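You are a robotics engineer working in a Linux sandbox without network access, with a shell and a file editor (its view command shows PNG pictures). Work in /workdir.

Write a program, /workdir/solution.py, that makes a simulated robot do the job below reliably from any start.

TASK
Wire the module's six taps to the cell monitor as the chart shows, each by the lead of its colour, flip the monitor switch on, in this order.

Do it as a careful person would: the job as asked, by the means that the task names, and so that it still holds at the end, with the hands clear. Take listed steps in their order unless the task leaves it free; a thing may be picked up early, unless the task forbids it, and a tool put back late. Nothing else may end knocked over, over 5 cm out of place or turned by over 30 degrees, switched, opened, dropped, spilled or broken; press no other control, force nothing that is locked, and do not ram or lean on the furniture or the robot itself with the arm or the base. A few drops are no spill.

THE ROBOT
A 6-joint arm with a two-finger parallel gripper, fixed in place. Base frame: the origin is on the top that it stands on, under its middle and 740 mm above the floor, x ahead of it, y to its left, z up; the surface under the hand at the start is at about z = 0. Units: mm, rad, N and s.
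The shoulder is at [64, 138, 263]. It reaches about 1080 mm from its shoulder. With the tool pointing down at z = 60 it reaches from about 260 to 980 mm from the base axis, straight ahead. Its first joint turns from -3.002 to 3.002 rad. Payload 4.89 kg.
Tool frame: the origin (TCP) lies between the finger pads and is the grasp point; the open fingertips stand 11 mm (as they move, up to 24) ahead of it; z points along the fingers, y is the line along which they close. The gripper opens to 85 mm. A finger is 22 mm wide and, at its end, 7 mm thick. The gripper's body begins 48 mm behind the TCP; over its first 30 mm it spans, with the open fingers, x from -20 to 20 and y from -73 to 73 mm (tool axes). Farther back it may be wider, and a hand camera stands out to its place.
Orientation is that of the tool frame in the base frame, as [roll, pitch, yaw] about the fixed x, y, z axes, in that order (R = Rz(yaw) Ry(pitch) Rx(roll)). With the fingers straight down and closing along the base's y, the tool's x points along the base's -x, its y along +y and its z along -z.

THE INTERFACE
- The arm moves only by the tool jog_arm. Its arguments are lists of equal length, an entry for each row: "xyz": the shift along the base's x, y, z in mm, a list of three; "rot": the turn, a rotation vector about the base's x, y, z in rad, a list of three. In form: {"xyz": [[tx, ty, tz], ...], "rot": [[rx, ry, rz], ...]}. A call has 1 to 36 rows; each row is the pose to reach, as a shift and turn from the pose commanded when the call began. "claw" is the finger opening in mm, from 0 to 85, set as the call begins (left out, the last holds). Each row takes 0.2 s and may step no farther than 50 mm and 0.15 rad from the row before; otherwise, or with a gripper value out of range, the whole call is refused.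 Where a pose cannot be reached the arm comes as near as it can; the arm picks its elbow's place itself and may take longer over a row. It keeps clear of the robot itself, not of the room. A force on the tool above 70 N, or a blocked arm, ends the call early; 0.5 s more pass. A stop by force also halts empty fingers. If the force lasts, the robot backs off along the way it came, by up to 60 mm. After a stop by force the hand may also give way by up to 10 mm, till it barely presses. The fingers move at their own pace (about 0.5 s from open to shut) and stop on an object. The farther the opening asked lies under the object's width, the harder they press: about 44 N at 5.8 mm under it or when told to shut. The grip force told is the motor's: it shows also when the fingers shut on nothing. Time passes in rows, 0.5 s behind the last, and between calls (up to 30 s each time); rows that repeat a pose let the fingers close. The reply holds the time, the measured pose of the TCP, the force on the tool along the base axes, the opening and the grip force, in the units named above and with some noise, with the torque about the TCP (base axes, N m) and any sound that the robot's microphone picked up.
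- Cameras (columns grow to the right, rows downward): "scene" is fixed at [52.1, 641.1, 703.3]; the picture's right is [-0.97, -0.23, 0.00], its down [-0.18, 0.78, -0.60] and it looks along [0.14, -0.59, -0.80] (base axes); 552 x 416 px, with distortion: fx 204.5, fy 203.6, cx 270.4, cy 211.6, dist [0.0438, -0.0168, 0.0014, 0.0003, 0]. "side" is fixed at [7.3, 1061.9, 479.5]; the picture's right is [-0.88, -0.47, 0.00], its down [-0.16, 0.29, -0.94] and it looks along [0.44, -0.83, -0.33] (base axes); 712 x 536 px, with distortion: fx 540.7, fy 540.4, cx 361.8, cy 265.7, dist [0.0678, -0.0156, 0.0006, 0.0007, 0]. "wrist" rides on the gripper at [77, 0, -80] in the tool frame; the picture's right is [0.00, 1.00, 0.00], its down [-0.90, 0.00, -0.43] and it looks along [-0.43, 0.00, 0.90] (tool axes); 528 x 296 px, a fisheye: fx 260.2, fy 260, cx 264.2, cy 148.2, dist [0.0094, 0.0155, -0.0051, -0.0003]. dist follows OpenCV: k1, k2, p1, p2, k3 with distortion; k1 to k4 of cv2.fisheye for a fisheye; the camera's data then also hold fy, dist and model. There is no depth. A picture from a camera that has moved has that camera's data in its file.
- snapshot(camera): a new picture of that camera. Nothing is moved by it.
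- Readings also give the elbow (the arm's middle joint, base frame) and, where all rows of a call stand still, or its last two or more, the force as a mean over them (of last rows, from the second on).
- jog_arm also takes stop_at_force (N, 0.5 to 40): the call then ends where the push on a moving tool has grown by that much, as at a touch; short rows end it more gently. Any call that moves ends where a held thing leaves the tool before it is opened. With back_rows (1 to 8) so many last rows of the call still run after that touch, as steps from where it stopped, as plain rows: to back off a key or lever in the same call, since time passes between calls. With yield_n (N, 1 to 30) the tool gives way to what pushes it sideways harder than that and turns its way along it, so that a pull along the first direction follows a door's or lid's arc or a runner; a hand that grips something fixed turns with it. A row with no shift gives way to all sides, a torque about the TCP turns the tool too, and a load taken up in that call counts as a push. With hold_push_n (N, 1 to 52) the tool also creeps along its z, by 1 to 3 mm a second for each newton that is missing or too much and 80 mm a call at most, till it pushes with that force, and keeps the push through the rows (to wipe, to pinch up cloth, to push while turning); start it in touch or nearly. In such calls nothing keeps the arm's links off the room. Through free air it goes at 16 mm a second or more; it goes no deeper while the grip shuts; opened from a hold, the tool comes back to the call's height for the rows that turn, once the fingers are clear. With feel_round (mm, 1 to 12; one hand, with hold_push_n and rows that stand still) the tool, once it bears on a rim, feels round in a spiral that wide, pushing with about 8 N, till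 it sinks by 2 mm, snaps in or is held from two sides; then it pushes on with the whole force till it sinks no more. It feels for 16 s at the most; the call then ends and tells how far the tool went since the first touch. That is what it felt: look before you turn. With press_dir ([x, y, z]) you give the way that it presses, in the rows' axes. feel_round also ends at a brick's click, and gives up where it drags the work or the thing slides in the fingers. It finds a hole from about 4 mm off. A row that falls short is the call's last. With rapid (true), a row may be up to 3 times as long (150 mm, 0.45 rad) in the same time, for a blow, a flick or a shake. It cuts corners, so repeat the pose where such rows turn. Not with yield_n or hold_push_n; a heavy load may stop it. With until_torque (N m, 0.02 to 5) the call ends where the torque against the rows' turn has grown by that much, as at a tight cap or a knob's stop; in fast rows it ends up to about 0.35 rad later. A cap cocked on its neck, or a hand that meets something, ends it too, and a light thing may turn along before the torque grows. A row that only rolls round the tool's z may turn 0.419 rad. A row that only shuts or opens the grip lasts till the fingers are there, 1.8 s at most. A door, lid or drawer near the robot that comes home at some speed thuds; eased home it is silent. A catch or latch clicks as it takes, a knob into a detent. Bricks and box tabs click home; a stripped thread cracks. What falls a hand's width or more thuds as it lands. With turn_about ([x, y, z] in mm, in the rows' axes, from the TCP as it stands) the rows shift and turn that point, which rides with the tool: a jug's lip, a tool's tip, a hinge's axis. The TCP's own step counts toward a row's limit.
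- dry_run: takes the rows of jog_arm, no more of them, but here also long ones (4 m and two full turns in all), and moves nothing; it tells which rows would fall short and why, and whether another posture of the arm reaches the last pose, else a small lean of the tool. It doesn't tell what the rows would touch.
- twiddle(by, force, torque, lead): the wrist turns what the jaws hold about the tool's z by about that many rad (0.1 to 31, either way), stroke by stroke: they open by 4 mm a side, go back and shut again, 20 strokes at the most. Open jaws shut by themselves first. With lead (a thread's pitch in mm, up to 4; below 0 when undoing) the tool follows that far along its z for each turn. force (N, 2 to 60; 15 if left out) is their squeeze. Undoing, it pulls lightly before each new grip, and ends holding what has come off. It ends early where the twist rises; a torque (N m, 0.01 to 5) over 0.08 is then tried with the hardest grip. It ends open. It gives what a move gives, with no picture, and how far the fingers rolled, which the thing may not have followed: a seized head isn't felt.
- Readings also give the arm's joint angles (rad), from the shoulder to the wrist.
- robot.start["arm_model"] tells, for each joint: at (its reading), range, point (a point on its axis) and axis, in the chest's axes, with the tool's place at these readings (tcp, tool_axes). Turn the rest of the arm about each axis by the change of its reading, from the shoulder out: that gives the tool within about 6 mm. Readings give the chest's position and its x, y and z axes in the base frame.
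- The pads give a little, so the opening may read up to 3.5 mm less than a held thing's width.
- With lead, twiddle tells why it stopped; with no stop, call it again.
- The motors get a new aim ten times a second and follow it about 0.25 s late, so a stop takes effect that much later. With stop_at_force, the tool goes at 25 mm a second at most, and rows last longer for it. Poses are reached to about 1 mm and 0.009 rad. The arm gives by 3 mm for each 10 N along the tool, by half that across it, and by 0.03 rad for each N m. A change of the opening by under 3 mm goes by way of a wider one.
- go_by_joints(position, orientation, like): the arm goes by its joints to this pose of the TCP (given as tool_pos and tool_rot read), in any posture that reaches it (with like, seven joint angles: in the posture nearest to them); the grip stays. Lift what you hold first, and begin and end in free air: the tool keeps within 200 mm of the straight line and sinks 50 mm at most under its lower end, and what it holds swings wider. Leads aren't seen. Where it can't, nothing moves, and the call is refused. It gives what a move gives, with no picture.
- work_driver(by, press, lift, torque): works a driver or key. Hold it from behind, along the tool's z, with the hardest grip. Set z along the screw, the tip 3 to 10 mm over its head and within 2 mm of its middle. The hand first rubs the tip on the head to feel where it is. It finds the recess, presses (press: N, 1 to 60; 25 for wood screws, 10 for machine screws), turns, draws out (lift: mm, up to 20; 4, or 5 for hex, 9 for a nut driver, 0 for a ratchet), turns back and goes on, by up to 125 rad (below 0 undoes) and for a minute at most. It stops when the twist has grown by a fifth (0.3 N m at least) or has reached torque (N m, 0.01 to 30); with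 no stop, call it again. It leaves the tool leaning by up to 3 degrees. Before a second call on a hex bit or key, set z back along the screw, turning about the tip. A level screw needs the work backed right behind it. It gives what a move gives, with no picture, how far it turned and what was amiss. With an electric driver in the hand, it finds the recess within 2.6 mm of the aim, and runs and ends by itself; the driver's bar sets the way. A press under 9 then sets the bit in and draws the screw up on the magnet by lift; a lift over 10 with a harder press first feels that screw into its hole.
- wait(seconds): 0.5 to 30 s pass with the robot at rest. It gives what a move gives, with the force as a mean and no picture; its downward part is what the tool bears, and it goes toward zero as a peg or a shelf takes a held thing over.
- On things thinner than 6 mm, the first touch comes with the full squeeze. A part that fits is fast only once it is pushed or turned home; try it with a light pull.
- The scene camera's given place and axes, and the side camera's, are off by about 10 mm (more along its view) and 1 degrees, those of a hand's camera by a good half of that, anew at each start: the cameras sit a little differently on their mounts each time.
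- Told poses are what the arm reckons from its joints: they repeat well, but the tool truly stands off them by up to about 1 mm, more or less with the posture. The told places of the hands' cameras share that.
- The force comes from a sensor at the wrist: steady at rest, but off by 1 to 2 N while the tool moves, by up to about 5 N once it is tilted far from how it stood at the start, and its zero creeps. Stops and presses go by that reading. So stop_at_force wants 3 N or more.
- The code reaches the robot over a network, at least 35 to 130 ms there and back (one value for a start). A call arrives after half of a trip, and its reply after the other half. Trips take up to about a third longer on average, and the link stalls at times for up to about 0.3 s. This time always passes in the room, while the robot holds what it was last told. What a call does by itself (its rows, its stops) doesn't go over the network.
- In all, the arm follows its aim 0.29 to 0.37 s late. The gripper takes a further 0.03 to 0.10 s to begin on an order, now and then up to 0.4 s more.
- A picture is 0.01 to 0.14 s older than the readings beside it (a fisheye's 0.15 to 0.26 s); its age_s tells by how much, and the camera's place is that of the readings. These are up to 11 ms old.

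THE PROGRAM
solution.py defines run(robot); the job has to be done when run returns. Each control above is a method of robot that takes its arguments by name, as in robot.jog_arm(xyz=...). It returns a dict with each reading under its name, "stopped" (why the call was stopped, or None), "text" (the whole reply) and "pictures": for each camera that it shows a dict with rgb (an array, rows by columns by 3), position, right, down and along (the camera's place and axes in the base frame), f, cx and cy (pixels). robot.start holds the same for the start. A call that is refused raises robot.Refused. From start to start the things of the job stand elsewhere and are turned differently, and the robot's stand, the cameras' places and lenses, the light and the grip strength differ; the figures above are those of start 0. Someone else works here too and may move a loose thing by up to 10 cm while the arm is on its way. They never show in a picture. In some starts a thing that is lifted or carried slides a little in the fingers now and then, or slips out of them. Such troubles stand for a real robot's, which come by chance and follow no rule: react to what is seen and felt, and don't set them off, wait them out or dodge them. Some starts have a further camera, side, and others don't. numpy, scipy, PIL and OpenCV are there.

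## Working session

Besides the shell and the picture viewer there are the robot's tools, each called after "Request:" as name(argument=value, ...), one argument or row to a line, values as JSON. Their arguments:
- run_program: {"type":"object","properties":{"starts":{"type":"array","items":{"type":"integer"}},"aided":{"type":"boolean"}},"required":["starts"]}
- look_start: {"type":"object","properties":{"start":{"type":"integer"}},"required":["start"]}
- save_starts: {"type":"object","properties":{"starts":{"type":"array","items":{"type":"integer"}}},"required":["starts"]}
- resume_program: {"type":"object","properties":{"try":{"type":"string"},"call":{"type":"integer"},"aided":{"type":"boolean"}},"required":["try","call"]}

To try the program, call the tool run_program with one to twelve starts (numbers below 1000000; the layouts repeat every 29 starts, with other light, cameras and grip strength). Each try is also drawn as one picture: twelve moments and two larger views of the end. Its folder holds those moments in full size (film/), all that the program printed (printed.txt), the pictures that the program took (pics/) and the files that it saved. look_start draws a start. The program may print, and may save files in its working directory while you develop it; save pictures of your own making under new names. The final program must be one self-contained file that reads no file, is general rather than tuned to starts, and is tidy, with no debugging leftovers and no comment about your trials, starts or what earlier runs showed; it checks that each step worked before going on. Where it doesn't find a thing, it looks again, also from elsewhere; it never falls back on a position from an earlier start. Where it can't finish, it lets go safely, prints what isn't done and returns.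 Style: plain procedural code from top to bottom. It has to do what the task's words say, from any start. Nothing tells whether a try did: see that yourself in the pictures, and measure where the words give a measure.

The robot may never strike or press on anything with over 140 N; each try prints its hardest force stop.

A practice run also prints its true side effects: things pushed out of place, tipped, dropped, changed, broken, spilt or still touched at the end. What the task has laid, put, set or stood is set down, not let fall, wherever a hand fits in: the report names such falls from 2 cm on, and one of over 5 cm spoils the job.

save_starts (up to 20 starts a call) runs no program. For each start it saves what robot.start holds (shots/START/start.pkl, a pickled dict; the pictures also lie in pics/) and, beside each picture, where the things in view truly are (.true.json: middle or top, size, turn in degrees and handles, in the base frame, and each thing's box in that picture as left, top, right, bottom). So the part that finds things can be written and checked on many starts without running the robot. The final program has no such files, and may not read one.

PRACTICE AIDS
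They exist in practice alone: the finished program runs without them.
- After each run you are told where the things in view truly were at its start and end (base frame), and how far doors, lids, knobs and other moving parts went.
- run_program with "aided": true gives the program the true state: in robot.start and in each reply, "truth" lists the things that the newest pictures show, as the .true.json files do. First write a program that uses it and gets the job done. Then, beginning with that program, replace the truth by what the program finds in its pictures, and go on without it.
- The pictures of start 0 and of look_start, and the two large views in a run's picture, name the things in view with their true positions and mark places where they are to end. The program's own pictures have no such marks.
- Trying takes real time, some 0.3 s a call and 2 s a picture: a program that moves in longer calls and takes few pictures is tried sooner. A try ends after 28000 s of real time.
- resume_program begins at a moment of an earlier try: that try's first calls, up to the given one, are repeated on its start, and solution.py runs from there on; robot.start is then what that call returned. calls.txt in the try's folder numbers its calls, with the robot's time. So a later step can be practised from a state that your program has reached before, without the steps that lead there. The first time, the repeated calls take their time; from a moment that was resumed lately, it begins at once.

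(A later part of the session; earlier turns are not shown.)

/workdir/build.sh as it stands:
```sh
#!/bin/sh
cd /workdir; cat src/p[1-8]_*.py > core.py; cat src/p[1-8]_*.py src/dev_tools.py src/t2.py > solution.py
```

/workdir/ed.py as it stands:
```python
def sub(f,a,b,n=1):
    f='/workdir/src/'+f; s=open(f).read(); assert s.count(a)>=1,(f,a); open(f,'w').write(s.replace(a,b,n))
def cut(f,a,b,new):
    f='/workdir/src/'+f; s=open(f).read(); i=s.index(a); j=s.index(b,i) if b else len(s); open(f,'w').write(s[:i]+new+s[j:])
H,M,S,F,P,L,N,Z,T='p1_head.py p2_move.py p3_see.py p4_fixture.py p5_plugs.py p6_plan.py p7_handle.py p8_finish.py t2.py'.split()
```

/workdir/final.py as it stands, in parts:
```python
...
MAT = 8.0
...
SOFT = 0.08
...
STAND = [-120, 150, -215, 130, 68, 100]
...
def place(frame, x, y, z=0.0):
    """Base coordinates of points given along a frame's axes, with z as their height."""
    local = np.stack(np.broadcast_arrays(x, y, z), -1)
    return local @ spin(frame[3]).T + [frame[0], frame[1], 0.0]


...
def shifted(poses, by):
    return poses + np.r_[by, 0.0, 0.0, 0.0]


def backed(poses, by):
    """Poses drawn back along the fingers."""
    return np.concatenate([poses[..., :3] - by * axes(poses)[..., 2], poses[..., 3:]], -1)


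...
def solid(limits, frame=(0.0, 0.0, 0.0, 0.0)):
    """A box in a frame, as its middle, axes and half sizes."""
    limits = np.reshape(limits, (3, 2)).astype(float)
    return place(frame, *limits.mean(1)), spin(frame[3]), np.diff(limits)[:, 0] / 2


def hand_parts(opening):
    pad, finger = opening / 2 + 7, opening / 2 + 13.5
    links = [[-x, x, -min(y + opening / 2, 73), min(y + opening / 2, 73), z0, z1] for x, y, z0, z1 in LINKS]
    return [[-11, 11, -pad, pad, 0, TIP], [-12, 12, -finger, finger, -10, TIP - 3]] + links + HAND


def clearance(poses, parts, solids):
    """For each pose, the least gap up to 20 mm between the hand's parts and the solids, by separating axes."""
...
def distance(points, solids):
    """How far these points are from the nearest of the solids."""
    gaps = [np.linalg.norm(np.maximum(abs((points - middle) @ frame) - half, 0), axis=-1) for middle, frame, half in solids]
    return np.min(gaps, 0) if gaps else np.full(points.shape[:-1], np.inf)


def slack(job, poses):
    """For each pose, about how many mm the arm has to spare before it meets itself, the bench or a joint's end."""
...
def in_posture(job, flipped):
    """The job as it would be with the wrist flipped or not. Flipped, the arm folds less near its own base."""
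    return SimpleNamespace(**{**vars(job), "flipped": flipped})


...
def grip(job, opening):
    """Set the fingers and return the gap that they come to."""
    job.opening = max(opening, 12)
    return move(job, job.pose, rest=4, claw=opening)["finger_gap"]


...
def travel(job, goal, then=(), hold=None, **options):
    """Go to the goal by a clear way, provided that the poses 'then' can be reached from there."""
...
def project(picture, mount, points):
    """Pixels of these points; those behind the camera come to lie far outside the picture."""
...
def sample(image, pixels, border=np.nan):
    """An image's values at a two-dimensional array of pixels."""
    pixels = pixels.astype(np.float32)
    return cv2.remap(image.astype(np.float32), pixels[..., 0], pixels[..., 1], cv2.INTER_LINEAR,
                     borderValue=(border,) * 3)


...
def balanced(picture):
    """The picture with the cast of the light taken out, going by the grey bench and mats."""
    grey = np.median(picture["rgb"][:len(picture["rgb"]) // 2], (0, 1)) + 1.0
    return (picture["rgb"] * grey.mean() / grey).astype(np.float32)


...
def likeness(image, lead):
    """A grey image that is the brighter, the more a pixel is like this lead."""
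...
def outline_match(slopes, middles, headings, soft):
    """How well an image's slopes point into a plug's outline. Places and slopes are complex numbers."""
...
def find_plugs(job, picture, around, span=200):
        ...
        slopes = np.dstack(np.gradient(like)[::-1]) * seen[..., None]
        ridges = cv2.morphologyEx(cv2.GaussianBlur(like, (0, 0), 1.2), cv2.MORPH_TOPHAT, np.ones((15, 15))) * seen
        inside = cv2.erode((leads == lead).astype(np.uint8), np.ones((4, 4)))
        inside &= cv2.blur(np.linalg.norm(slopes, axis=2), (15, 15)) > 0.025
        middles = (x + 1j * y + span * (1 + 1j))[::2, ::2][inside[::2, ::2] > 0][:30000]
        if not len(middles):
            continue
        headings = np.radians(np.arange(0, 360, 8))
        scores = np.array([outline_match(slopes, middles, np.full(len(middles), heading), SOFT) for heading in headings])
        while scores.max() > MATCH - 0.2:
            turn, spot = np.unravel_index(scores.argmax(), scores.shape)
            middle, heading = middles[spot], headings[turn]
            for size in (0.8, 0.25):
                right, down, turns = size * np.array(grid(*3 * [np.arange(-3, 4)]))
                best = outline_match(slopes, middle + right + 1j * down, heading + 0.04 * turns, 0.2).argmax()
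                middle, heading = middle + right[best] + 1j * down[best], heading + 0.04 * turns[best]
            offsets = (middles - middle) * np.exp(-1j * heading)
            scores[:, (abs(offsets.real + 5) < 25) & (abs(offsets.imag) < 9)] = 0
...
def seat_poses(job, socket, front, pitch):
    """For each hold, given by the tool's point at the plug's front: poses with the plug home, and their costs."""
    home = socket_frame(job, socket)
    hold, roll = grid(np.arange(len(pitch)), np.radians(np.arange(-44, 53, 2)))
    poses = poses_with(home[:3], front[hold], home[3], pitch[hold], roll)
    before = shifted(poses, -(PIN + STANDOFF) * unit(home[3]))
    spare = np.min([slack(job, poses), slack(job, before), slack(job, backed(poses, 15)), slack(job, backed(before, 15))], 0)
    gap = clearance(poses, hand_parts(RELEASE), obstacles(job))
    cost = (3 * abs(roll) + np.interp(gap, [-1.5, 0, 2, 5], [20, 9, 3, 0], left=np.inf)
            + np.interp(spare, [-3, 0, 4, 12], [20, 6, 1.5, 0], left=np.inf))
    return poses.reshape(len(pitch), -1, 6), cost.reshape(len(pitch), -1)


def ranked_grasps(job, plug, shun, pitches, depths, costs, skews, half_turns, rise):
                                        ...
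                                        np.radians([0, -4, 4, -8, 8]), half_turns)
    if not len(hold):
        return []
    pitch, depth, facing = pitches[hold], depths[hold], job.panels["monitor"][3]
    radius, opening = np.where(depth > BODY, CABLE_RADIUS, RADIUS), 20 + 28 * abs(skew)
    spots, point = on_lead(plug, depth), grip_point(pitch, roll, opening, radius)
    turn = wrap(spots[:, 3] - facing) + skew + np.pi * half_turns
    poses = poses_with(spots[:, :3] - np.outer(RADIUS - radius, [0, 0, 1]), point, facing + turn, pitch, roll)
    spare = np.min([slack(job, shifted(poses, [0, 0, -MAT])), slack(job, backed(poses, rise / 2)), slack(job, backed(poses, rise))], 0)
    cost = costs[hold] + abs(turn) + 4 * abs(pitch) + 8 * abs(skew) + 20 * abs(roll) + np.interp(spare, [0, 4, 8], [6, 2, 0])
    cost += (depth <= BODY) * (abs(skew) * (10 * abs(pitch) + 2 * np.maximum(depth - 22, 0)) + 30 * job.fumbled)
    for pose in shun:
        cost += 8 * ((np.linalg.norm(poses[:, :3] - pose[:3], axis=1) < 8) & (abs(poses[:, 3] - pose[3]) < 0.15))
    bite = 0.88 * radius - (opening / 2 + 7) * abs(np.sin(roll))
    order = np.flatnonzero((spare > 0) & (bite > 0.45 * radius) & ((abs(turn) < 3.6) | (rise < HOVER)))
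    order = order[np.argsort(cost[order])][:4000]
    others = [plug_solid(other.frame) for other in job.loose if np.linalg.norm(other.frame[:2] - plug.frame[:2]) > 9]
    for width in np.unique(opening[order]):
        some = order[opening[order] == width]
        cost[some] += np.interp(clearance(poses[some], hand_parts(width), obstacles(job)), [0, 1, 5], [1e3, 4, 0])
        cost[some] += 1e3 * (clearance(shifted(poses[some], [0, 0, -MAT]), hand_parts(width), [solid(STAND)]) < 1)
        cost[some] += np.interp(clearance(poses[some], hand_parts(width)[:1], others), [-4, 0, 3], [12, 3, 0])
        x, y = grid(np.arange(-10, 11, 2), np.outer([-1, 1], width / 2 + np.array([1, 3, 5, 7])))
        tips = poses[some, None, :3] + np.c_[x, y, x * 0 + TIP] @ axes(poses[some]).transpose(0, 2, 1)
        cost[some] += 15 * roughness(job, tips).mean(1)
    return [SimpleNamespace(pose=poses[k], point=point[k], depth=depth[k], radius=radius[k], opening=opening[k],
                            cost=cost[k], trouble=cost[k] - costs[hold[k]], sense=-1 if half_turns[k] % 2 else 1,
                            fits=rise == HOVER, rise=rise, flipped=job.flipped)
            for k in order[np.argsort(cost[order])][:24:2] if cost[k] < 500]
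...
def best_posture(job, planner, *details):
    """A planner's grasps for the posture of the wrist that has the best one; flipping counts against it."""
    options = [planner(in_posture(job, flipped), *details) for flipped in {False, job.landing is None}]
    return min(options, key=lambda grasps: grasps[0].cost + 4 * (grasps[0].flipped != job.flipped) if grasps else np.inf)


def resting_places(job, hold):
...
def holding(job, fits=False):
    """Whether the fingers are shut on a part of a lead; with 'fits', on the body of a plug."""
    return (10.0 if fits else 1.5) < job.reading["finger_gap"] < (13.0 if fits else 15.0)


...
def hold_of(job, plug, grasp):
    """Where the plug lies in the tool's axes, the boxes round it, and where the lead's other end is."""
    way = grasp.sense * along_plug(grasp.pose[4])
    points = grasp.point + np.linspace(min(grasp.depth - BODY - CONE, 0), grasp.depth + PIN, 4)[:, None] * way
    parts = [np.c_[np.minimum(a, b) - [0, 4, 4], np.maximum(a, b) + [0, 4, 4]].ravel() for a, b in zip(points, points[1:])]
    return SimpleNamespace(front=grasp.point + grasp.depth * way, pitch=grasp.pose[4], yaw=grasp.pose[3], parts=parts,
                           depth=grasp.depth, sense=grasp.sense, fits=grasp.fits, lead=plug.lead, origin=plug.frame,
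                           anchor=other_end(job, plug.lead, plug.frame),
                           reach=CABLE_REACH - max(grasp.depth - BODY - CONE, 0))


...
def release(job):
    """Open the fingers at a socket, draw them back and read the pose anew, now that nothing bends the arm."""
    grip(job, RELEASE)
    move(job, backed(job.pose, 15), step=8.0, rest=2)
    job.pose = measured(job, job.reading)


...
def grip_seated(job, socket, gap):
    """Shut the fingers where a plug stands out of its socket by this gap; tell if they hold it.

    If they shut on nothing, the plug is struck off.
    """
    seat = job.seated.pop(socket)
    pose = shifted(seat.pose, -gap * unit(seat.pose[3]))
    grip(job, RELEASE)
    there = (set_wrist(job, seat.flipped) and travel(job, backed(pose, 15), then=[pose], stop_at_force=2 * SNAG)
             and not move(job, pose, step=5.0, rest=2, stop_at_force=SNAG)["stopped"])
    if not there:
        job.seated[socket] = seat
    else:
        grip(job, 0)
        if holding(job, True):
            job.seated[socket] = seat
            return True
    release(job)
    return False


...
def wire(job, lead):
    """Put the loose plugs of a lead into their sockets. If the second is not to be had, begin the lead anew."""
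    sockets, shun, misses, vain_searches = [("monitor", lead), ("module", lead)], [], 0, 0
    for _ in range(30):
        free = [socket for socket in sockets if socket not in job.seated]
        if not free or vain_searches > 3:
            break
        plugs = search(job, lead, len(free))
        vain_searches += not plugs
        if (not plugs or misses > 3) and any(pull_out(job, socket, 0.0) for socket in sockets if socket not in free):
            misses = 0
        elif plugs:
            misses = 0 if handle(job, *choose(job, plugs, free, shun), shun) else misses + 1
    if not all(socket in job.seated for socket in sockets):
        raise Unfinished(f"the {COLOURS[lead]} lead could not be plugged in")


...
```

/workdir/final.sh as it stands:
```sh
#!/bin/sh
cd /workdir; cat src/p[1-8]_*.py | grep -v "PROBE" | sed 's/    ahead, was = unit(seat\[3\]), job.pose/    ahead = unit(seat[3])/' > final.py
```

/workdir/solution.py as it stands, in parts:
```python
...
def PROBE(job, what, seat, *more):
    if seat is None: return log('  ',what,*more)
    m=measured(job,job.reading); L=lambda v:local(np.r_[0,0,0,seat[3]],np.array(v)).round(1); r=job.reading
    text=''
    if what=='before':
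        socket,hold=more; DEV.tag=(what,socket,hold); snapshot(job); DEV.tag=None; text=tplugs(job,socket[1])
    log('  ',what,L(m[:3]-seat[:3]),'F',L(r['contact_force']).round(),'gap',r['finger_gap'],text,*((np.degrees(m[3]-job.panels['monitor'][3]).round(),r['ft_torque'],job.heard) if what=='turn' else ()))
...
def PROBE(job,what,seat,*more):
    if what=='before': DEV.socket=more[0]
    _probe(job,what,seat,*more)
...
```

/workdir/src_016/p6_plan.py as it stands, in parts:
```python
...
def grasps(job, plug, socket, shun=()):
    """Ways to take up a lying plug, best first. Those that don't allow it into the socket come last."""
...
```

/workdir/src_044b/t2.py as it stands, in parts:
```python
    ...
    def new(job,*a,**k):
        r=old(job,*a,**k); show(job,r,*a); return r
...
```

```bash
cd /workdir; python - <<'E'
from ed import *
sub(N,'''    if not there:
        job.seated[socket] = seat
    else:
        grip(job, 0)
        if holding(job, True):
            job.seated[socket] = seat
            return True
    release(job)
    return False
''','''    if there:
        grip(job, 0)
    held = there and holding(job, True)
    if not held:
        release(job)
    if not there:
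        travel(job, backed(job.pose, 70))
    if held or not there:
        job.seated[socket] = seat
    return held
''')
sub(N,"    for _ in range(30):\n        free","    for _ in range(22):\n        free")
sub(H,'''    gaps = [np.linalg.norm(np.maximum(abs((points - middle) @ frame) - half, 0), axis=-1) for middle, frame, half in solids]
''','''    gaps = [np.linalg.norm(np.maximum(abs((points - middle) @ frame) - half, 0), axis=-1)
            for middle, frame, half in solids]
''')
sub(P,'''        scores = np.array([outline_match(slopes, middles, np.full(len(middles), heading), SOFT) for heading in headings])
''','''        scores = np.array([outline_match(slopes, middles, np.full(len(middles), way), SOFT) for way in headings])
''')
sub(L,'''    spare = np.min([slack(job, poses), slack(job, before), slack(job, backed(poses, 15)), slack(job, backed(before, 15))], 0)
''','''    spare = np.min([slack(job, each) for each in (poses, before, backed(poses, 15), backed(before, 15))], 0)
''')
sub(L,'''    spare = np.min([slack(job, shifted(poses, [0, 0, -MAT])), slack(job, backed(poses, rise / 2)), slack(job, backed(poses, rise))], 0)
    cost = costs[hold] + abs(turn) + 4 * abs(pitch) + 8 * abs(skew) + 20 * abs(roll) + np.interp(spare, [0, 4, 8], [6, 2, 0])
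''','''    lowered = shifted(poses, [0, 0, -MAT])
    spare = np.min([slack(job, each) for each in (lowered, backed(poses, rise / 2), backed(poses, rise))], 0)
    cost = costs[hold] + abs(turn) + 4 * abs(pitch) + 8 * abs(skew) + 20 * abs(roll)
    cost += np.interp(spare, [0, 4, 8], [6, 2, 0])
''')
sub(L,"clearance(shifted(poses[some], [0, 0, -MAT]), hand_parts(width), [solid(STAND)])","clearance(lowered[some], hand_parts(width), [solid(STAND)])")
sub(L,'''    options = [planner(in_posture(job, flipped), *details) for flipped in {False, job.landing is None}]
    return min(options, key=lambda grasps: grasps[0].cost + 4 * (grasps[0].flipped != job.flipped) if grasps else np.inf)
''','''    options = [planner(in_posture(job, flipped), *details) for flipped in {False, job.landing is None}]
    return min(filter(None, options), default=[],
               key=lambda grasps: grasps[0].cost + 4 * (grasps[0].flipped != job.flipped))
''')
sub(N,'''    parts = [np.c_[np.minimum(a, b) - [0, 4, 4], np.maximum(a, b) + [0, 4, 4]].ravel() for a, b in zip(points, points[1:])]
''','''    parts = [np.c_[np.minimum(a, b) - [0, 4, 4], np.maximum(a, b) + [0, 4, 4]].ravel()
             for a, b in zip(points, points[1:])]
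''')
E
./final.sh; awk 'length>120{print FILENAME": "FNR": "$0}' final.py; grep -n "above_cables" final.py; sed -n '/^def push_home/,/^def plug_in/p;/^def grip_seated/,/^def press_again/p' final.py; grep -n "#" final.py | cut -c1-140
```

```text
final.py: 1289:     view = likeness(sample(balanced(picture), project(picture, job.mount, place(frame, x, y, frame[2])), 128), socket[1])
331:    above_cables = 100 if hold or wary else np.clip(ends[:, 2].max() - 20, 100, 150)
336:        height = np.min(ends[:, 2] - 1 + np.linalg.norm(offsets[..., :2], axis=2), 1).clip(None, above_cables)
def push_home(job, seat):
    """Push the held plug the last bit into its socket, too little for the fingers to slide far, and let it go."""
    ahead = unit(seat[3])
    missing = float(np.clip(PUSH + ahead @ job.reading["contact_force"], 4, 30))
    reached = touch(job, shifted(job.pose, (1 + GIVE * missing) * ahead), missing)
    if job.arrived:
        move(job, reached)
    release(job)


def plug_in(job, hold, socket):
def grip_seated(job, socket, gap):
    """Shut the fingers where a plug stands out of its socket by this gap; tell if they hold it.

    If they shut on nothing, the plug is struck off.
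    """
    seat = job.seated.pop(socket)
    pose = shifted(seat.pose, -gap * unit(seat.pose[3]))
    grip(job, RELEASE)
    there = (set_wrist(job, seat.flipped) and travel(job, backed(pose, 15), then=[pose], stop_at_force=2 * SNAG)
             and not move(job, pose, step=5.0, rest=2, stop_at_force=SNAG)["stopped"])
    if there:
        grip(job, 0)
    held = there and holding(job, True)
    if not held:
        release(job)
    if not there:
        travel(job, backed(job.pose, 70))
    if held or not there:
        job.seated[socket] = seat
    return held


def press_again(job, socket, gap):
18:# The chart: lead n joins tap Tn to input Cn. Seen from the front, the taps stand in this order.
23:# Sizes of the parts, in mm.
48:# A plug's outline in its frame, as points and the way inward, each x + iy: front, flanks, cone and cable.
56:# Where to look for the leads, in the monitor's frame.
60:# Where to let down a hanging plug, from its lead's tap: on the mat beyond the module, or before the monitor.
63:# Solids as [x from, x to, y from, y to, z from, z to].
73:# The links of the shut fingers as [half depth, half width, z from, z to].
81:# ---------------------------------------------------------------- geometry
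255:# ---------------------------------------------------------------- motion
404:# ---------------------------------------------------------------- pictures
467:# ---------------------------------------------------------------- finding the sockets
630:# ---------------------------------------------------------------- finding the plugs
790:# ---------------------------------------------------------------- planning how to hold a plug
920:# ---------------------------------------------------------------- handling a plug
1283:# ---------------------------------------------------------------- checking the plugs and switching on
1358:# ---------------------------------------------------------------- the job
```

```bash
cd /workdir; python - <<'E'
from ed import *
sub(Z,'''    view = likeness(sample(balanced(picture), project(picture, job.mount, place(frame, x, y, frame[2])), 128), socket[1])
''','''    pixels = project(picture, job.mount, place(frame, x, y, frame[2]))
    view = likeness(sample(balanced(picture), pixels, 128), socket[1])
''')
E
./final.sh; ./build.sh; cp solution.py dev_solution.py; cp final.py solution.py; cp final.py final_v1.py; cp -r src src_v1; python -c "
import solution, numpy as np; print('ok')"; grep -c "PROBE\|DEV\|truth" solution.py; cat mkres.py
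```

```text
ok
0
"""mkres.py run call testfile : builds solution.py for a resumed experiment with the job state of the last shot before that call"""
import sys,pickle,glob,numpy as np
run,call,test=sys.argv[1],int(sys.argv[2]),sys.argv[3]
S=[s for s in pickle.load(open(f'runs/{run}/shots.pkl','rb')) if s['call']<=call]; s=S[-1]
src=''.join(open(f).read() for f in sorted(glob.glob('src/p[1-8]_*.py')))+open('src/dev_tools.py').read()
t2=open('src/t2.py').read(); src+=t2[:t2.index('final_run=run')]
src+=f'''
def resumed(robot):
    robot=Spy(robot); DEV.calls={call}
    joints = robot.start["joint angles"]
    job = SimpleNamespace(robot=robot, panels={{k:np.array(v) for k,v in { {k:v.tolist() for k,v in s['panels'].items()} }.items()}}, seated=dict.fromkeys({s['seated']}), loose=[], grounds=[], heard=set(), mount=np.array({s['mount'].tolist()}), opening={float(s['opening'])}, pose=np.array({s['pose'].tolist()}), reading=robot.start, landing=None, fumbled=False, flipped={bool(s.get('flipped'))})
    job.pose = measured(job, robot.start); DEV.job = job
    return job
def run(robot):
    try: test(resumed(robot))
    except Exception: log(traceback.format_exc())
    dump()
'''+open(test).read()
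open('solution.py','w').write(src)
```

Request:
run_program(
  starts=[203,206,207,210,212,215,217,220,222,225,227,230],
)

```text
start 203: the program ran to its end; ended at 912 s after 429 calls; force stops 1, the hardest at 70 N; side effects: none; picture: runs/045_start203/film.png
truly, at the start (base frame, mm): black lead middle [240.0, 561.0, 10.0]; black plug middle [220.0, 424.0, 14.0], turned -180.0 degrees; black plug middle [260.0, 424.0, 14.0], turned 180.0 degrees; brown lead middle [384.0, 561.0, 10.0]; brown plug middle [364.0, 424.0, 14.0], turned -180.0 degrees; brown plug middle [404.0, 424.0, 14.0], turned 180.0 degrees; red lead middle [312.0, 561.0, 10.0]; red plug middle [292.0, 424.0, 14.0], turned -180.0 degrees; red plug middle [332.0, 424.0, 14.0], turned 180.0 degrees; orange lead middle [312.0, -311.0, 10.0]; orange plug middle [292.0, -174.0, 14.0], turned 0.0 degrees; orange plug middle [332.0, -174.0, 14.0], turned 0.0 degrees; yellow lead middle [240.0, -311.0, 10.0]; yellow plug middle [220.0, -174.0, 14.0], turned 0.0 degrees; yellow plug middle [260.0, -174.0, 14.0], turned 0.0 degrees; green lead middle [384.0, -311.0, 10.0]
truly, at the end (base frame, mm): black lead middle [216.0, 206.0, 20.0]; black plug middle [332.0, 84.0, 50.0], turned -91.0 degrees; black plug middle [334.0, 334.0, 50.0], turned -90.0 degrees; brown lead middle [230.0, 123.0, 23.0]; brown plug middle [331.0, 51.0, 50.0], turned 89.0 degrees; brown plug middle [333.0, 232.0, 50.0], turned -90.0 degrees; red lead middle [240.0, 147.0, 22.0]; red plug middle [331.0, 16.0, 50.0], turned -90.0 degrees; red plug middle [334.0, 300.0, 50.0], turned -90.0 degrees; orange lead middle [240.0, 134.0, 28.0]; orange plug middle [333.0, 199.0, 50.0], turned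 89.0 degrees; orange plug middle [331.0, -18.0, 50.0], turned -91.0 degrees; yellow lead middle [230.0, 117.0, 28.0]; yellow plug middle [334.0, 266.0, 50.0], turned -91.0 degrees; yellow plug middle [330.0, -52.0, 50.0], turned -91.0 degrees; green lead middle [230.0, 66.0, 33.0]
All six leads are plugged in, and the monitor is on.

start 206: the program ran to its end; ended at 778 s after 361 calls; force stops 0; side effects: none; picture: runs/045_start206/film.png
truly, at the start (base frame, mm): black lead middle [-73.0, 381.0, 10.0]; black plug middle [18.0, 277.0, 14.0], turned -130.0 degrees; black plug middle [44.0, 307.0, 14.0], turned -130.0 degrees; brown lead middle [20.0, 491.0, 10.0]; brown plug middle [112.0, 386.0, 14.0], turned -130.0 degrees; brown plug middle [138.0, 417.0, 14.0], turned -130.0 degrees; red lead middle [-26.0, 436.0, 10.0]; red plug middle [65.0, 332.0, 14.0], turned -130.0 degrees; red plug middle [91.0, 362.0, 14.0], turned -130.0 degrees; orange lead middle [617.0, -176.0, 10.0]; orange plug middle [506.0, -93.0, 14.0], turned 45.0 degrees; orange plug middle [535.0, -65.0, 14.0], turned 45.0 degrees; yellow lead middle [566.0, -227.0, 10.0]; yellow plug middle [455.0, -144.0, 14.0], turned 45.0 degrees; yellow plug middle [484.0, -116.0, 14.0], turned 45.0 degrees; green lead middle [668.0, -125.0, 10.0]
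truly, at the end (base frame, mm): black lead middle [175.0, 125.0, 20.0]; black plug middle [349.0, 115.0, 50.0], turned -45.0 degrees; black plug middle [172.0, 292.0, 50.0], turned -45.0 degrees; brown lead middle [255.0, 73.0, 25.0]; brown plug middle [373.0, 91.0, 50.0], turned 135.0 degrees; brown plug middle [244.0, 220.0, 50.0], turned -44.0 degrees; red lead middle [215.0, 88.0, 26.0]; red plug middle [397.0, 67.0, 50.0], turned -45.0 degrees; red plug middle [196.0, 268.0, 50.0], turned -45.0 degrees; orange lead middle [253.0, 87.0, 32.0]; orange plug middle [268.0, 196.0, 50.0], turned -45.0 degrees; orange plug middle [421.0, 43.0, 50.0], turned -45.0 degrees; yellow lead middle [258.0, 56.0, 33.0]; yellow plug middle [220.0, 244.0, 50.0], turned -45.0 degrees; yellow plug middle [445.0, 19.0, 50.0], turned -45.0 degrees; green lead middle [301.0, 64.0, 39.0]
All six leads are plugged in, and the monitor is on.

start 207: the program ran to its end; ended at 789 s after 359 calls; force stops 0; side effects: none; picture: runs/045_start207/film.png
truly, at the start (base frame, mm): black lead middle [238.0, 19.0, 10.0]; black plug middle [217.0, -118.0, 14.0], turned 180.0 degrees; black plug middle [257.0, -119.0, 14.0], turned 180.0 degrees; brown lead middle [382.0, 18.0, 10.0]; brown plug middle [361.0, -119.0, 14.0], turned 180.0 degrees; brown plug middle [401.0, -120.0, 14.0], turned 180.0 degrees; red lead middle [310.0, 18.0, 10.0]; red plug middle [289.0, -119.0, 14.0], turned 180.0 degrees; red plug middle [329.0, -119.0, 14.0], turned 180.0 degrees; orange lead middle [312.0, -861.0, 10.0]; orange plug middle [292.0, -724.0, 14.0], turned 0.0 degrees; orange plug middle [332.0, -724.0, 14.0], turned 0.0 degrees; yellow lead middle [240.0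, -861.0, 10.0]; yellow plug middle [220.0, -724.0, 14.0], turned 0.0 degrees; yellow plug middle [260.0, -724.0, 14.0], turned 0.0 degrees; green lead middle [384.0, -861.0, 10.0]
truly, at the end (base frame, mm): black lead middle [180.0, -329.0, 23.0]; black plug middle [295.0, -462.0, 50.0], turned -92.0 degrees; black plug middle [301.0, -213.0, 50.0], turned -91.0 degrees; brown lead middle [179.0, -386.0, 33.0]; brown plug middle [294.0, -496.0, 50.0], turned 88.0 degrees; brown plug middle [299.0, -314.0, 50.0], turned -91.0 degrees; red lead middle [200.0, -375.0, 29.0]; red plug middle [293.0, -531.0, 50.0], turned -91.0 degrees; red plug middle [300.0, -247.0, 50.0], turned -91.0 degrees; orange lead middle [180.0, -458.0, 32.0]; orange plug middle [298.0, -348.0, 50.0], turned -94.0 degrees; orange plug middle [292.0, -564.0, 50.0], turned -92.0 degrees; yellow lead middle [204.0, -441.0, 41.0]; yellow plug middle [300.0, -280.0, 50.0], turned -92.0 degrees; yellow plug middle [291.0, -598.0, 50.0], turned -92.0 degrees; green lead middle [184.0, -504.0, 35.0]
All six leads are plugged in, and the monitor is on.

start 210: the program ran to its end; ended at 916 s after 440 calls; force stops 0; side effects: none; picture: runs/045_start210/film.png
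truly, at the start (base frame, mm): black lead middle [224.0, 710.0, 10.0]; black plug middle [207.0, 573.0, 14.0], turned -179.0 degrees; black plug middle [247.0, 574.0, 14.0], turned -179.0 degrees; brown lead middle [368.0, 714.0, 10.0]; brown plug middle [351.0, 576.0, 14.0], turned -179.0 degrees; brown plug middle [391.0, 577.0, 14.0], turned -179.0 degrees; red lead middle [296.0, 712.0, 10.0]; red plug middle [279.0, 575.0, 14.0], turned -179.0 degrees; red plug middle [319.0, 576.0, 14.0], turned -179.0 degrees; orange lead middle [312.0, -161.0, 10.0]; orange plug middle [292.0, -24.0, 14.0], turned 0.0 degrees; orange plug middle [332.0, -24.0, 14.0], turned 0.0 degrees; yellow lead middle [240.0, -161.0, 10.0]; yellow plug middle [220.0, -24.0, 14.0], turned 0.0 degrees; yellow plug middle [260.0, -24.0, 14.0], turned 0.0 degrees; green lead middle [384.0, -161.0, 10.0]
truly, at the end (base frame, mm): black lead middle [212.0, 370.0, 21.0]; black plug middle [328.0, 235.0, 50.0], turned -90.0 degrees; black plug middle [328.0, 485.0, 50.0], turned -90.0 degrees; brown lead middle [219.0, 291.0, 27.0]; brown plug middle [328.0, 201.0, 50.0], turned 89.0 degrees; brown plug middle [328.0, 383.0, 50.0], turned -89.0 degrees; red lead middle [246.0, 310.0, 33.0]; red plug middle [328.0, 167.0, 50.0], turned -91.0 degrees; red plug middle [328.0, 451.0, 50.0], turned -89.0 degrees; orange lead middle [239.0, 288.0, 31.0]; orange plug middle [328.0, 349.0, 50.0], turned 90.0 degrees; orange plug middle [328.0, 133.0, 50.0], turned -91.0 degrees; yellow lead middle [248.0, 258.0, 42.0]; yellow plug middle [328.0, 99.0, 50.0], turned 90.0 degrees; yellow plug middle [328.0, 417.0, 50.0], turned -89.0 degrees; green lead middle [234.0, 190.0, 31.0]
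All six leads are plugged in, and the monitor is on.

start 212: the program ran to its end; ended at 795 s after 390 calls; force stops 0; side effects: none; picture: runs/045_start212/film.png
truly, at the start (base frame, mm): black lead middle [617.0, 276.0, 10.0]; black plug middle [502.0, 198.0, 14.0], turned 133.0 degrees; black plug middle [529.0, 169.0, 14.0], turned 133.0 degrees; brown lead middle [714.0, 171.0, 10.0]; brown plug middle [600.0, 92.0, 14.0], turned 133.0 degrees; brown plug middle [627.0, 63.0, 14.0], turned 133.0 degrees; red lead middle [666.0, 223.0, 10.0]; red plug middle [551.0, 145.0, 14.0], turned 133.0 degrees; red plug middle [578.0, 116.0, 14.0], turned 133.0 degrees; orange lead middle [36.0, -405.0, 10.0]; orange plug middle [119.0, -294.0, 14.0], turned -45.0 degrees; orange plug middle [147.0, -323.0, 14.0], turned -45.0 degrees; yellow lead middle [-15.0, -354.0, 10.0]; yellow plug middle [68.0, -243.0, 14.0], turned -45.0 degrees; yellow plug middle [96.0, -272.0, 14.0], turned -45.0 degrees; green lead middle [87.0, -456.0, 10.0]
truly, at the end (base frame, mm): black lead middle [333.0, 35.0, 21.0]; black plug middle [327.0, -136.0, 50.0], turned -135.0 degrees; black plug middle [504.0, 40.0, 50.0], turned -135.0 degrees; brown lead middle [288.0, -18.0, 27.0]; brown plug middle [303.0, -160.0, 50.0], turned 44.0 degrees; brown plug middle [432.0, -32.0, 50.0], turned -135.0 degrees; red lead middle [303.0, -2.0, 27.0]; red plug middle [279.0, -185.0, 50.0], turned -135.0 degrees; red plug middle [480.0, 16.0, 50.0], turned -135.0 degrees; orange lead middle [280.0, -48.0, 37.0]; orange plug middle [408.0, -56.0, 50.0], turned 45.0 degrees; orange plug middle [255.0, -208.0, 50.0], turned -135.0 degrees; yellow lead middle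 [290.0, -64.0, 45.0]; yellow plug middle [231.0, -233.0, 50.0], turned 45.0 degrees; yellow plug middle [456.0, -8.0, 50.0], turned -135.0 degrees; green lead middle [219.0, -81.0, 29.0]
All six leads are plugged in, and the monitor is on.

start 215: the program ran to its end; ended at 1434 s after 722 calls; force stops 0; side effects: none; picture: runs/045_start215/film.png
truly, at the start (base frame, mm): black lead middle [598.0, 273.0, 10.0]; black plug middle [487.0, 190.0, 14.0], turned 135.0 degrees; black plug middle [515.0, 162.0, 14.0], turned 135.0 degrees; brown lead middle [700.0, 171.0, 10.0]; brown plug middle [589.0, 88.0, 14.0], turned 135.0 degrees; brown plug middle [617.0, 60.0, 14.0], turned 135.0 degrees; red lead middle [649.0, 222.0, 10.0]; red plug middle [538.0, 139.0, 14.0], turned 135.0 degrees; red plug middle [566.0, 111.0, 14.0], turned 135.0 degrees; orange lead middle [32.0, -401.0, 10.0]; orange plug middle [120.0, -294.0, 14.0], turned -47.0 degrees; orange plug middle [147.0, -323.0, 14.0], turned -48.0 degrees; yellow lead middle [-16.0, -348.0, 10.0]; yellow plug middle [71.0, -241.0, 14.0], turned -47.0 degrees; yellow plug middle [98.0, -270.0, 14.0], turned -48.0 degrees; green lead middle [81.0, -454.0, 10.0]
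truly, at the end (base frame, mm): black lead middle [290.0, 40.0, 26.0]; black plug middle [298.0, -134.0, 50.0], turned -129.0 degrees; black plug middle [455.0, 61.0, 50.0], turned -129.0 degrees; brown lead middle [246.0, -23.0, 26.0]; brown plug middle [277.0, -161.0, 50.0], turned 50.0 degrees; brown plug middle [391.0, -19.0, 50.0], turned -128.0 degrees; red lead middle [282.0, -26.0, 38.0]; red plug middle [256.0, -187.0, 50.0], turned -130.0 degrees; red plug middle [433.0, 34.0, 50.0], turned -128.0 degrees; orange lead middle [227.0, -65.0, 32.0]; orange plug middle [370.0, -45.0, 50.0], turned 52.0 degrees; orange plug middle [234.0, -213.0, 50.0], turned -129.0 degrees; yellow lead middle [237.0, -58.0, 55.0]; yellow plug middle [412.0, 8.0, 50.0], turned -129.0 degrees; yellow plug middle [213.0, -240.0, 50.0], turned -129.0 degrees; green lead middle [209.0, -76.0, 53.0]
All six leads are plugged in, and the monitor is on.

start 217: the program ran to its end; ended at 885 s after 430 calls; force stops 0; side effects: none; picture: runs/045_start217/film.png
truly, at the start (base frame, mm): black lead middle [618.0, 293.0, 10.0]; black plug middle [507.0, 210.0, 14.0], turned 135.0 degrees; black plug middle [536.0, 182.0, 14.0], turned 135.0 degrees; brown lead middle [720.0, 192.0, 10.0]; brown plug middle [610.0, 109.0, 14.0], turned 135.0 degrees; brown plug middle [638.0, 81.0, 14.0], turned 135.0 degrees; red lead middle [669.0, 243.0, 10.0]; red plug middle [559.0, 159.0, 14.0], turned 135.0 degrees; red plug middle [587.0, 131.0, 14.0], turned 135.0 degrees; orange lead middle [36.0, -405.0, 10.0]; orange plug middle [119.0, -294.0, 14.0], turned -45.0 degrees; orange plug middle [147.0, -322.0, 14.0], turned -45.0 degrees; yellow lead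 middle [-15.0, -354.0, 10.0]; yellow plug middle [68.0, -243.0, 14.0], turned -45.0 degrees; yellow plug middle [96.0, -272.0, 14.0], turned -45.0 degrees; green lead middle [87.0, -456.0, 10.0]
truly, at the end (base frame, mm): black lead middle [312.0, 47.0, 20.0]; black plug middle [312.0, -125.0, 50.0], turned -133.0 degrees; black plug middle [481.0, 59.0, 50.0], turned -132.0 degrees; brown lead middle [271.0, -6.0, 25.0]; brown plug middle [289.0, -150.0, 50.0], turned 39.0 degrees; brown plug middle [412.0, -17.0, 50.0], turned -132.0 degrees; red lead middle [306.0, -19.0, 36.0]; red plug middle [266.0, -175.0, 50.0], turned -133.0 degrees; red plug middle [457.0, 33.0, 50.0], turned -132.0 degrees; orange lead middle [281.0, -37.0, 42.0]; orange plug middle [389.0, -41.0, 50.0], turned 45.0 degrees; orange plug middle [243.0, -200.0, 50.0], turned -133.0 degrees; yellow lead middle [268.0, -53.0, 38.0]; yellow plug middle [220.0, -225.0, 50.0], turned 47.0 degrees; yellow plug middle [435.0, 9.0, 50.0], turned -132.0 degrees; green lead middle [203.0, -74.0, 33.0]
All six leads are plugged in, and the monitor is on.

start 220: the program ran to its end; ended at 763 s after 362 calls; force stops 0; side effects: none; picture: runs/045_start220/film.png
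truly, at the start (base frame, mm): black lead middle [231.0, 13.0, 10.0]; black plug middle [218.0, -125.0, 14.0], turned -177.0 degrees; black plug middle [258.0, -123.0, 14.0], turned -177.0 degrees; brown lead middle [375.0, 20.0, 10.0]; brown plug middle [362.0, -118.0, 14.0], turned -177.0 degrees; brown plug middle [402.0, -116.0, 14.0], turned -177.0 degrees; red lead middle [303.0, 16.0, 10.0]; red plug middle [290.0, -122.0, 14.0], turned -177.0 degrees; red plug middle [330.0, -120.0, 14.0], turned -177.0 degrees; orange lead middle [312.0, -861.0, 10.0]; orange plug middle [292.0, -724.0, 14.0], turned 0.0 degrees; orange plug middle [332.0, -724.0, 14.0], turned 0.0 degrees; yellow lead middle [240.0, -861.0, 10.0]; yellow plug middle [220.0, -724.0, 14.0], turned 0.0 degrees; yellow plug middle [260.0, -724.0, 14.0], turned 0.0 degrees; green lead middle [384.0, -861.0, 10.0]
truly, at the end (base frame, mm): black lead middle [196.0, -332.0, 21.0]; black plug middle [310.0, -464.0, 50.0], turned -91.0 degrees; black plug middle [317.0, -214.0, 50.0], turned -91.0 degrees; brown lead middle [196.0, -409.0, 32.0]; brown plug middle [309.0, -498.0, 50.0], turned 88.0 degrees; brown plug middle [314.0, -316.0, 50.0], turned -91.0 degrees; red lead middle [216.0, -383.0, 31.0]; red plug middle [308.0, -532.0, 50.0], turned -91.0 degrees; red plug middle [316.0, -248.0, 50.0], turned -91.0 degrees; orange lead middle [234.0, -430.0, 37.0]; orange plug middle [313.0, -350.0, 50.0], turned -92.0 degrees; orange plug middle [307.0, -566.0, 50.0], turned -92.0 degrees; yellow lead middle [215.0, -444.0, 46.0]; yellow plug middle [315.0, -282.0, 50.0], turned -92.0 degrees; yellow plug middle [306.0, -600.0, 50.0], turned -92.0 degrees; green lead middle [210.0,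 -490.0, 45.0]
All six leads are plugged in, and the monitor is on.

start 222: the program ran to its end; ended at 809 s after 403 calls; force stops 0; side effects: none; picture: runs/045_start222/film.png
truly, at the start (base frame, mm): black lead middle [599.0, 275.0, 10.0]; black plug middle [492.0, 187.0, 14.0], turned 138.0 degrees; black plug middle [522.0, 160.0, 14.0], turned 138.0 degrees; brown lead middle [706.0, 178.0, 10.0]; brown plug middle [599.0, 90.0, 14.0], turned 138.0 degrees; brown plug middle [629.0, 63.0, 14.0], turned 138.0 degrees; red lead middle [653.0, 226.0, 10.0]; red plug middle [546.0, 138.0, 14.0], turned 138.0 degrees; red plug middle [575.0, 111.0, 14.0], turned 138.0 degrees; orange lead middle [36.0, -405.0, 10.0]; orange plug middle [119.0, -294.0, 14.0], turned -45.0 degrees; orange plug middle [147.0, -322.0, 14.0], turned -45.0 degrees; yellow lead middle [-15.0, -354.0, 10.0]; yellow plug middle [68.0, -243.0, 14.0], turned -45.0 degrees; yellow plug middle [96.0, -272.0, 14.0], turned -45.0 degrees; green lead middle [87.0, -456.0, 10.0]
truly, at the end (base frame, mm): black lead middle [334.0, 36.0, 22.0]; black plug middle [327.0, -136.0, 50.0], turned -135.0 degrees; black plug middle [504.0, 40.0, 50.0], turned -135.0 degrees; brown lead middle [292.0, -20.0, 28.0]; brown plug middle [303.0, -160.0, 50.0], turned 43.0 degrees; brown plug middle [432.0, -32.0, 50.0], turned -134.0 degrees; red lead middle [323.0, -27.0, 33.0]; red plug middle [280.0, -184.0, 50.0], turned -136.0 degrees; red plug middle [480.0, 16.0, 50.0], turned -134.0 degrees; orange lead middle [295.0, -42.0, 38.0]; orange plug middle [408.0, -56.0, 50.0], turned 45.0 degrees; orange plug middle [255.0, -209.0, 50.0], turned -135.0 degrees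; yellow lead middle [287.0, -61.0, 42.0]; yellow plug middle [231.0, -233.0, 50.0], turned 45.0 degrees; yellow plug middle [456.0, -8.0, 50.0], turned -135.0 degrees; green lead middle [216.0, -86.0, 30.0]
All six leads are plugged in, and the monitor is on.

start 225: the program ran to its end; ended at 841 s after 414 calls; force stops 0; side effects: none; picture: runs/045_start225/film.png
truly, at the start (base frame, mm): black lead middle [605.0, 283.0, 10.0]; black plug middle [496.0, 199.0, 14.0], turned 136.0 degrees; black plug middle [525.0, 171.0, 14.0], turned 136.0 degrees; brown lead middle [709.0, 184.0, 10.0]; brown plug middle [600.0, 99.0, 14.0], turned 136.0 degrees; brown plug middle [629.0, 71.0, 14.0], turned 136.0 degrees; red lead middle [658.0, 234.0, 10.0]; red plug middle [548.0, 149.0, 14.0], turned 136.0 degrees; red plug middle [577.0, 121.0, 14.0], turned 136.0 degrees; orange lead middle [36.0, -405.0, 10.0]; orange plug middle [119.0, -294.0, 14.0], turned -45.0 degrees; orange plug middle [147.0, -322.0, 14.0], turned -45.0 degrees; yellow lead middle [-15.0, -354.0, 10.0]; yellow plug middle [68.0, -243.0, 14.0], turned -45.0 degrees; yellow plug middle [96.0, -272.0, 14.0], turned -45.0 degrees; green lead middle [87.0, -456.0, 10.0]
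truly, at the end (base frame, mm): black lead middle [355.0, -4.0, 30.0]; black plug middle [328.0, -136.0, 50.0], turned -136.0 degrees; black plug middle [504.0, 40.0, 50.0], turned -134.0 degrees; brown lead middle [287.0, -18.0, 27.0]; brown plug middle [303.0, -160.0, 50.0], turned 44.0 degrees; brown plug middle [432.0, -32.0, 50.0], turned -134.0 degrees; red lead middle [303.0, -2.0, 25.0]; red plug middle [279.0, -184.0, 50.0], turned -135.0 degrees; red plug middle [480.0, 16.0, 50.0], turned -135.0 degrees; orange lead middle [288.0, -35.0, 32.0]; orange plug middle [408.0, -56.0, 50.0], turned 44.0 degrees; orange plug middle [255.0, -208.0, 50.0], turned -135.0 degrees; yellow lead middle [287.0, -62.0, 43.0]; yellow plug middle [231.0, -233.0, 50.0], turned 45.0 degrees; yellow plug middle [456.0, -8.0, 50.0], turned -135.0 degrees; green lead middle [211.0, -93.0, 28.0]
All six leads are plugged in, and the monitor is on.

start 227: the program ran to its end; ended at 927 s after 428 calls; force stops 0; side effects: none; picture: runs/045_start227/film.png
truly, at the start (base frame, mm): black lead middle [242.0, 642.0, 10.0]; black plug middle [210.0, 507.0, 14.0], turned 175.0 degrees; black plug middle [250.0, 504.0, 14.0], turned 175.0 degrees; brown lead middle [386.0, 630.0, 10.0]; brown plug middle [354.0, 495.0, 14.0], turned 175.0 degrees; brown plug middle [394.0, 491.0, 14.0], turned 175.0 degrees; red lead middle [314.0, 636.0, 10.0]; red plug middle [282.0, 501.0, 14.0], turned 175.0 degrees; red plug middle [322.0, 497.0, 14.0], turned 175.0 degrees; orange lead middle [305.0, -262.0, 10.0]; orange plug middle [291.0, -125.0, 14.0], turned -3.0 degrees; orange plug middle [331.0, -127.0, 14.0], turned -3.0 degrees; yellow lead middle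 [233.0, -259.0, 10.0]; yellow plug middle [219.0, -121.0, 14.0], turned -3.0 degrees; yellow plug middle [259.0, -123.0, 14.0], turned -3.0 degrees; green lead middle [377.0, -266.0, 10.0]
truly, at the end (base frame, mm): black lead middle [212.0, 264.0, 19.0]; black plug middle [328.0, 135.0, 50.0], turned -90.0 degrees; black plug middle [328.0, 385.0, 50.0], turned -90.0 degrees; brown lead middle [239.0, 156.0, 24.0]; brown plug middle [328.0, 101.0, 50.0], turned 89.0 degrees; brown plug middle [328.0, 283.0, 50.0], turned -90.0 degrees; red lead middle [253.0, 185.0, 26.0]; red plug middle [328.0, 67.0, 50.0], turned -89.0 degrees; red plug middle [328.0, 351.0, 50.0], turned -90.0 degrees; orange lead middle [247.0, 183.0, 30.0]; orange plug middle [328.0, 249.0, 50.0], turned 87.0 degrees; orange plug middle [328.0, 33.0, 50.0], turned -90.0 degrees; yellow lead middle [226.0, 161.0, 25.0]; yellow plug middle [328.0, 317.0, 50.0], turned -90.0 degrees; yellow plug middle [328.0, -1.0, 50.0], turned -91.0 degrees; green lead middle [232.0, 123.0, 36.0]
All six leads are plugged in, and the monitor is on.

start 230: the program ran to its end; ended at 918 s after 429 calls; force stops 0; side effects: none; picture: runs/045_start230/film.png
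truly, at the start (base frame, mm): black lead middle [225.0, 714.0, 10.0]; black plug middle [207.0, 577.0, 14.0], turned -179.0 degrees; black plug middle [247.0, 577.0, 14.0], turned -179.0 degrees; brown lead middle [369.0, 716.0, 10.0]; brown plug middle [351.0, 578.0, 14.0], turned -179.0 degrees; brown plug middle [391.0, 579.0, 14.0], turned -179.0 degrees; red lead middle [297.0, 715.0, 10.0]; red plug middle [279.0, 578.0, 14.0], turned -179.0 degrees; red plug middle [319.0, 578.0, 14.0], turned -179.0 degrees; orange lead middle [312.0, -161.0, 10.0]; orange plug middle [292.0, -24.0, 14.0], turned 0.0 degrees; orange plug middle [332.0, -24.0, 14.0], turned 0.0 degrees; yellow lead middle [240.0, -161.0, 10.0]; yellow plug middle [220.0, -24.0, 14.0], turned 0.0 degrees; yellow plug middle [260.0, -24.0, 14.0], turned 0.0 degrees; green lead middle [384.0, -161.0, 10.0]
truly, at the end (base frame, mm): black lead middle [213.0, 371.0, 21.0]; black plug middle [328.0, 235.0, 50.0], turned -90.0 degrees; black plug middle [328.0, 485.0, 50.0], turned -90.0 degrees; brown lead middle [223.0, 299.0, 29.0]; brown plug middle [328.0, 201.0, 50.0], turned 89.0 degrees; brown plug middle [328.0, 383.0, 50.0], turned -90.0 degrees; red lead middle [246.0, 310.0, 31.0]; red plug middle [328.0, 167.0, 50.0], turned -91.0 degrees; red plug middle [328.0, 451.0, 50.0], turned -89.0 degrees; orange lead middle [238.0, 280.0, 33.0]; orange plug middle [328.0, 349.0, 50.0], turned 89.0 degrees; orange plug middle [328.0, 133.0, 50.0], turned -90.0 degrees; yellow lead middle [232.0, 260.0, 43.0]; yellow plug middle [328.0, 99.0, 50.0], turned -90.0 degrees; yellow plug middle [328.0, 417.0, 50.0], turned -89.0 degrees; green lead middle [234.0, 189.0, 31.0]
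All six leads are plugged in, and the monitor is on.
```

```bash
cd /workdir; ls runs/045_start203 runs/045_start203/film; ls runs/045_start203/pics | tail -8; python - <<'E'
import glob
from PIL import Image, ImageDraw
runs=sorted(glob.glob('runs/045_start*'))
W,H=396,222
im=Image.new('RGB',(W*4,H*6))
im2=Image.new('RGB',(528*3,296*4))
for k,r in enumerate(runs):
    p=sorted(glob.glob(r+'/pics/*wrist.png'))
    t=Image.open(p[-1]).convert('RGB'); ImageDraw.Draw(t).text((3,3),r[-3:]+' '+p[-1].split('/')[-1],fill=(255,255,0)); im2.paste(t,(k%3*528,k//3*296))
im2.save('ends045.png')
E
```

```text
runs/045_start203:
calls.txt
film
film.png
pics
printed.txt
solution.py

runs/045_start203/film:
00_0s.png
01_25s.png
02_63s.png
03_89s.png
04_146s.png
05_181s.png
06_278s.png
07_366s.png
08_456s.png
09_569s.png
10_780s.png
11_912s.png
459_wrist.json
459_wrist.png
462_wrist.json
462_wrist.png
465_wrist.json
465_wrist.png
477_wrist.json
477_wrist.png
```

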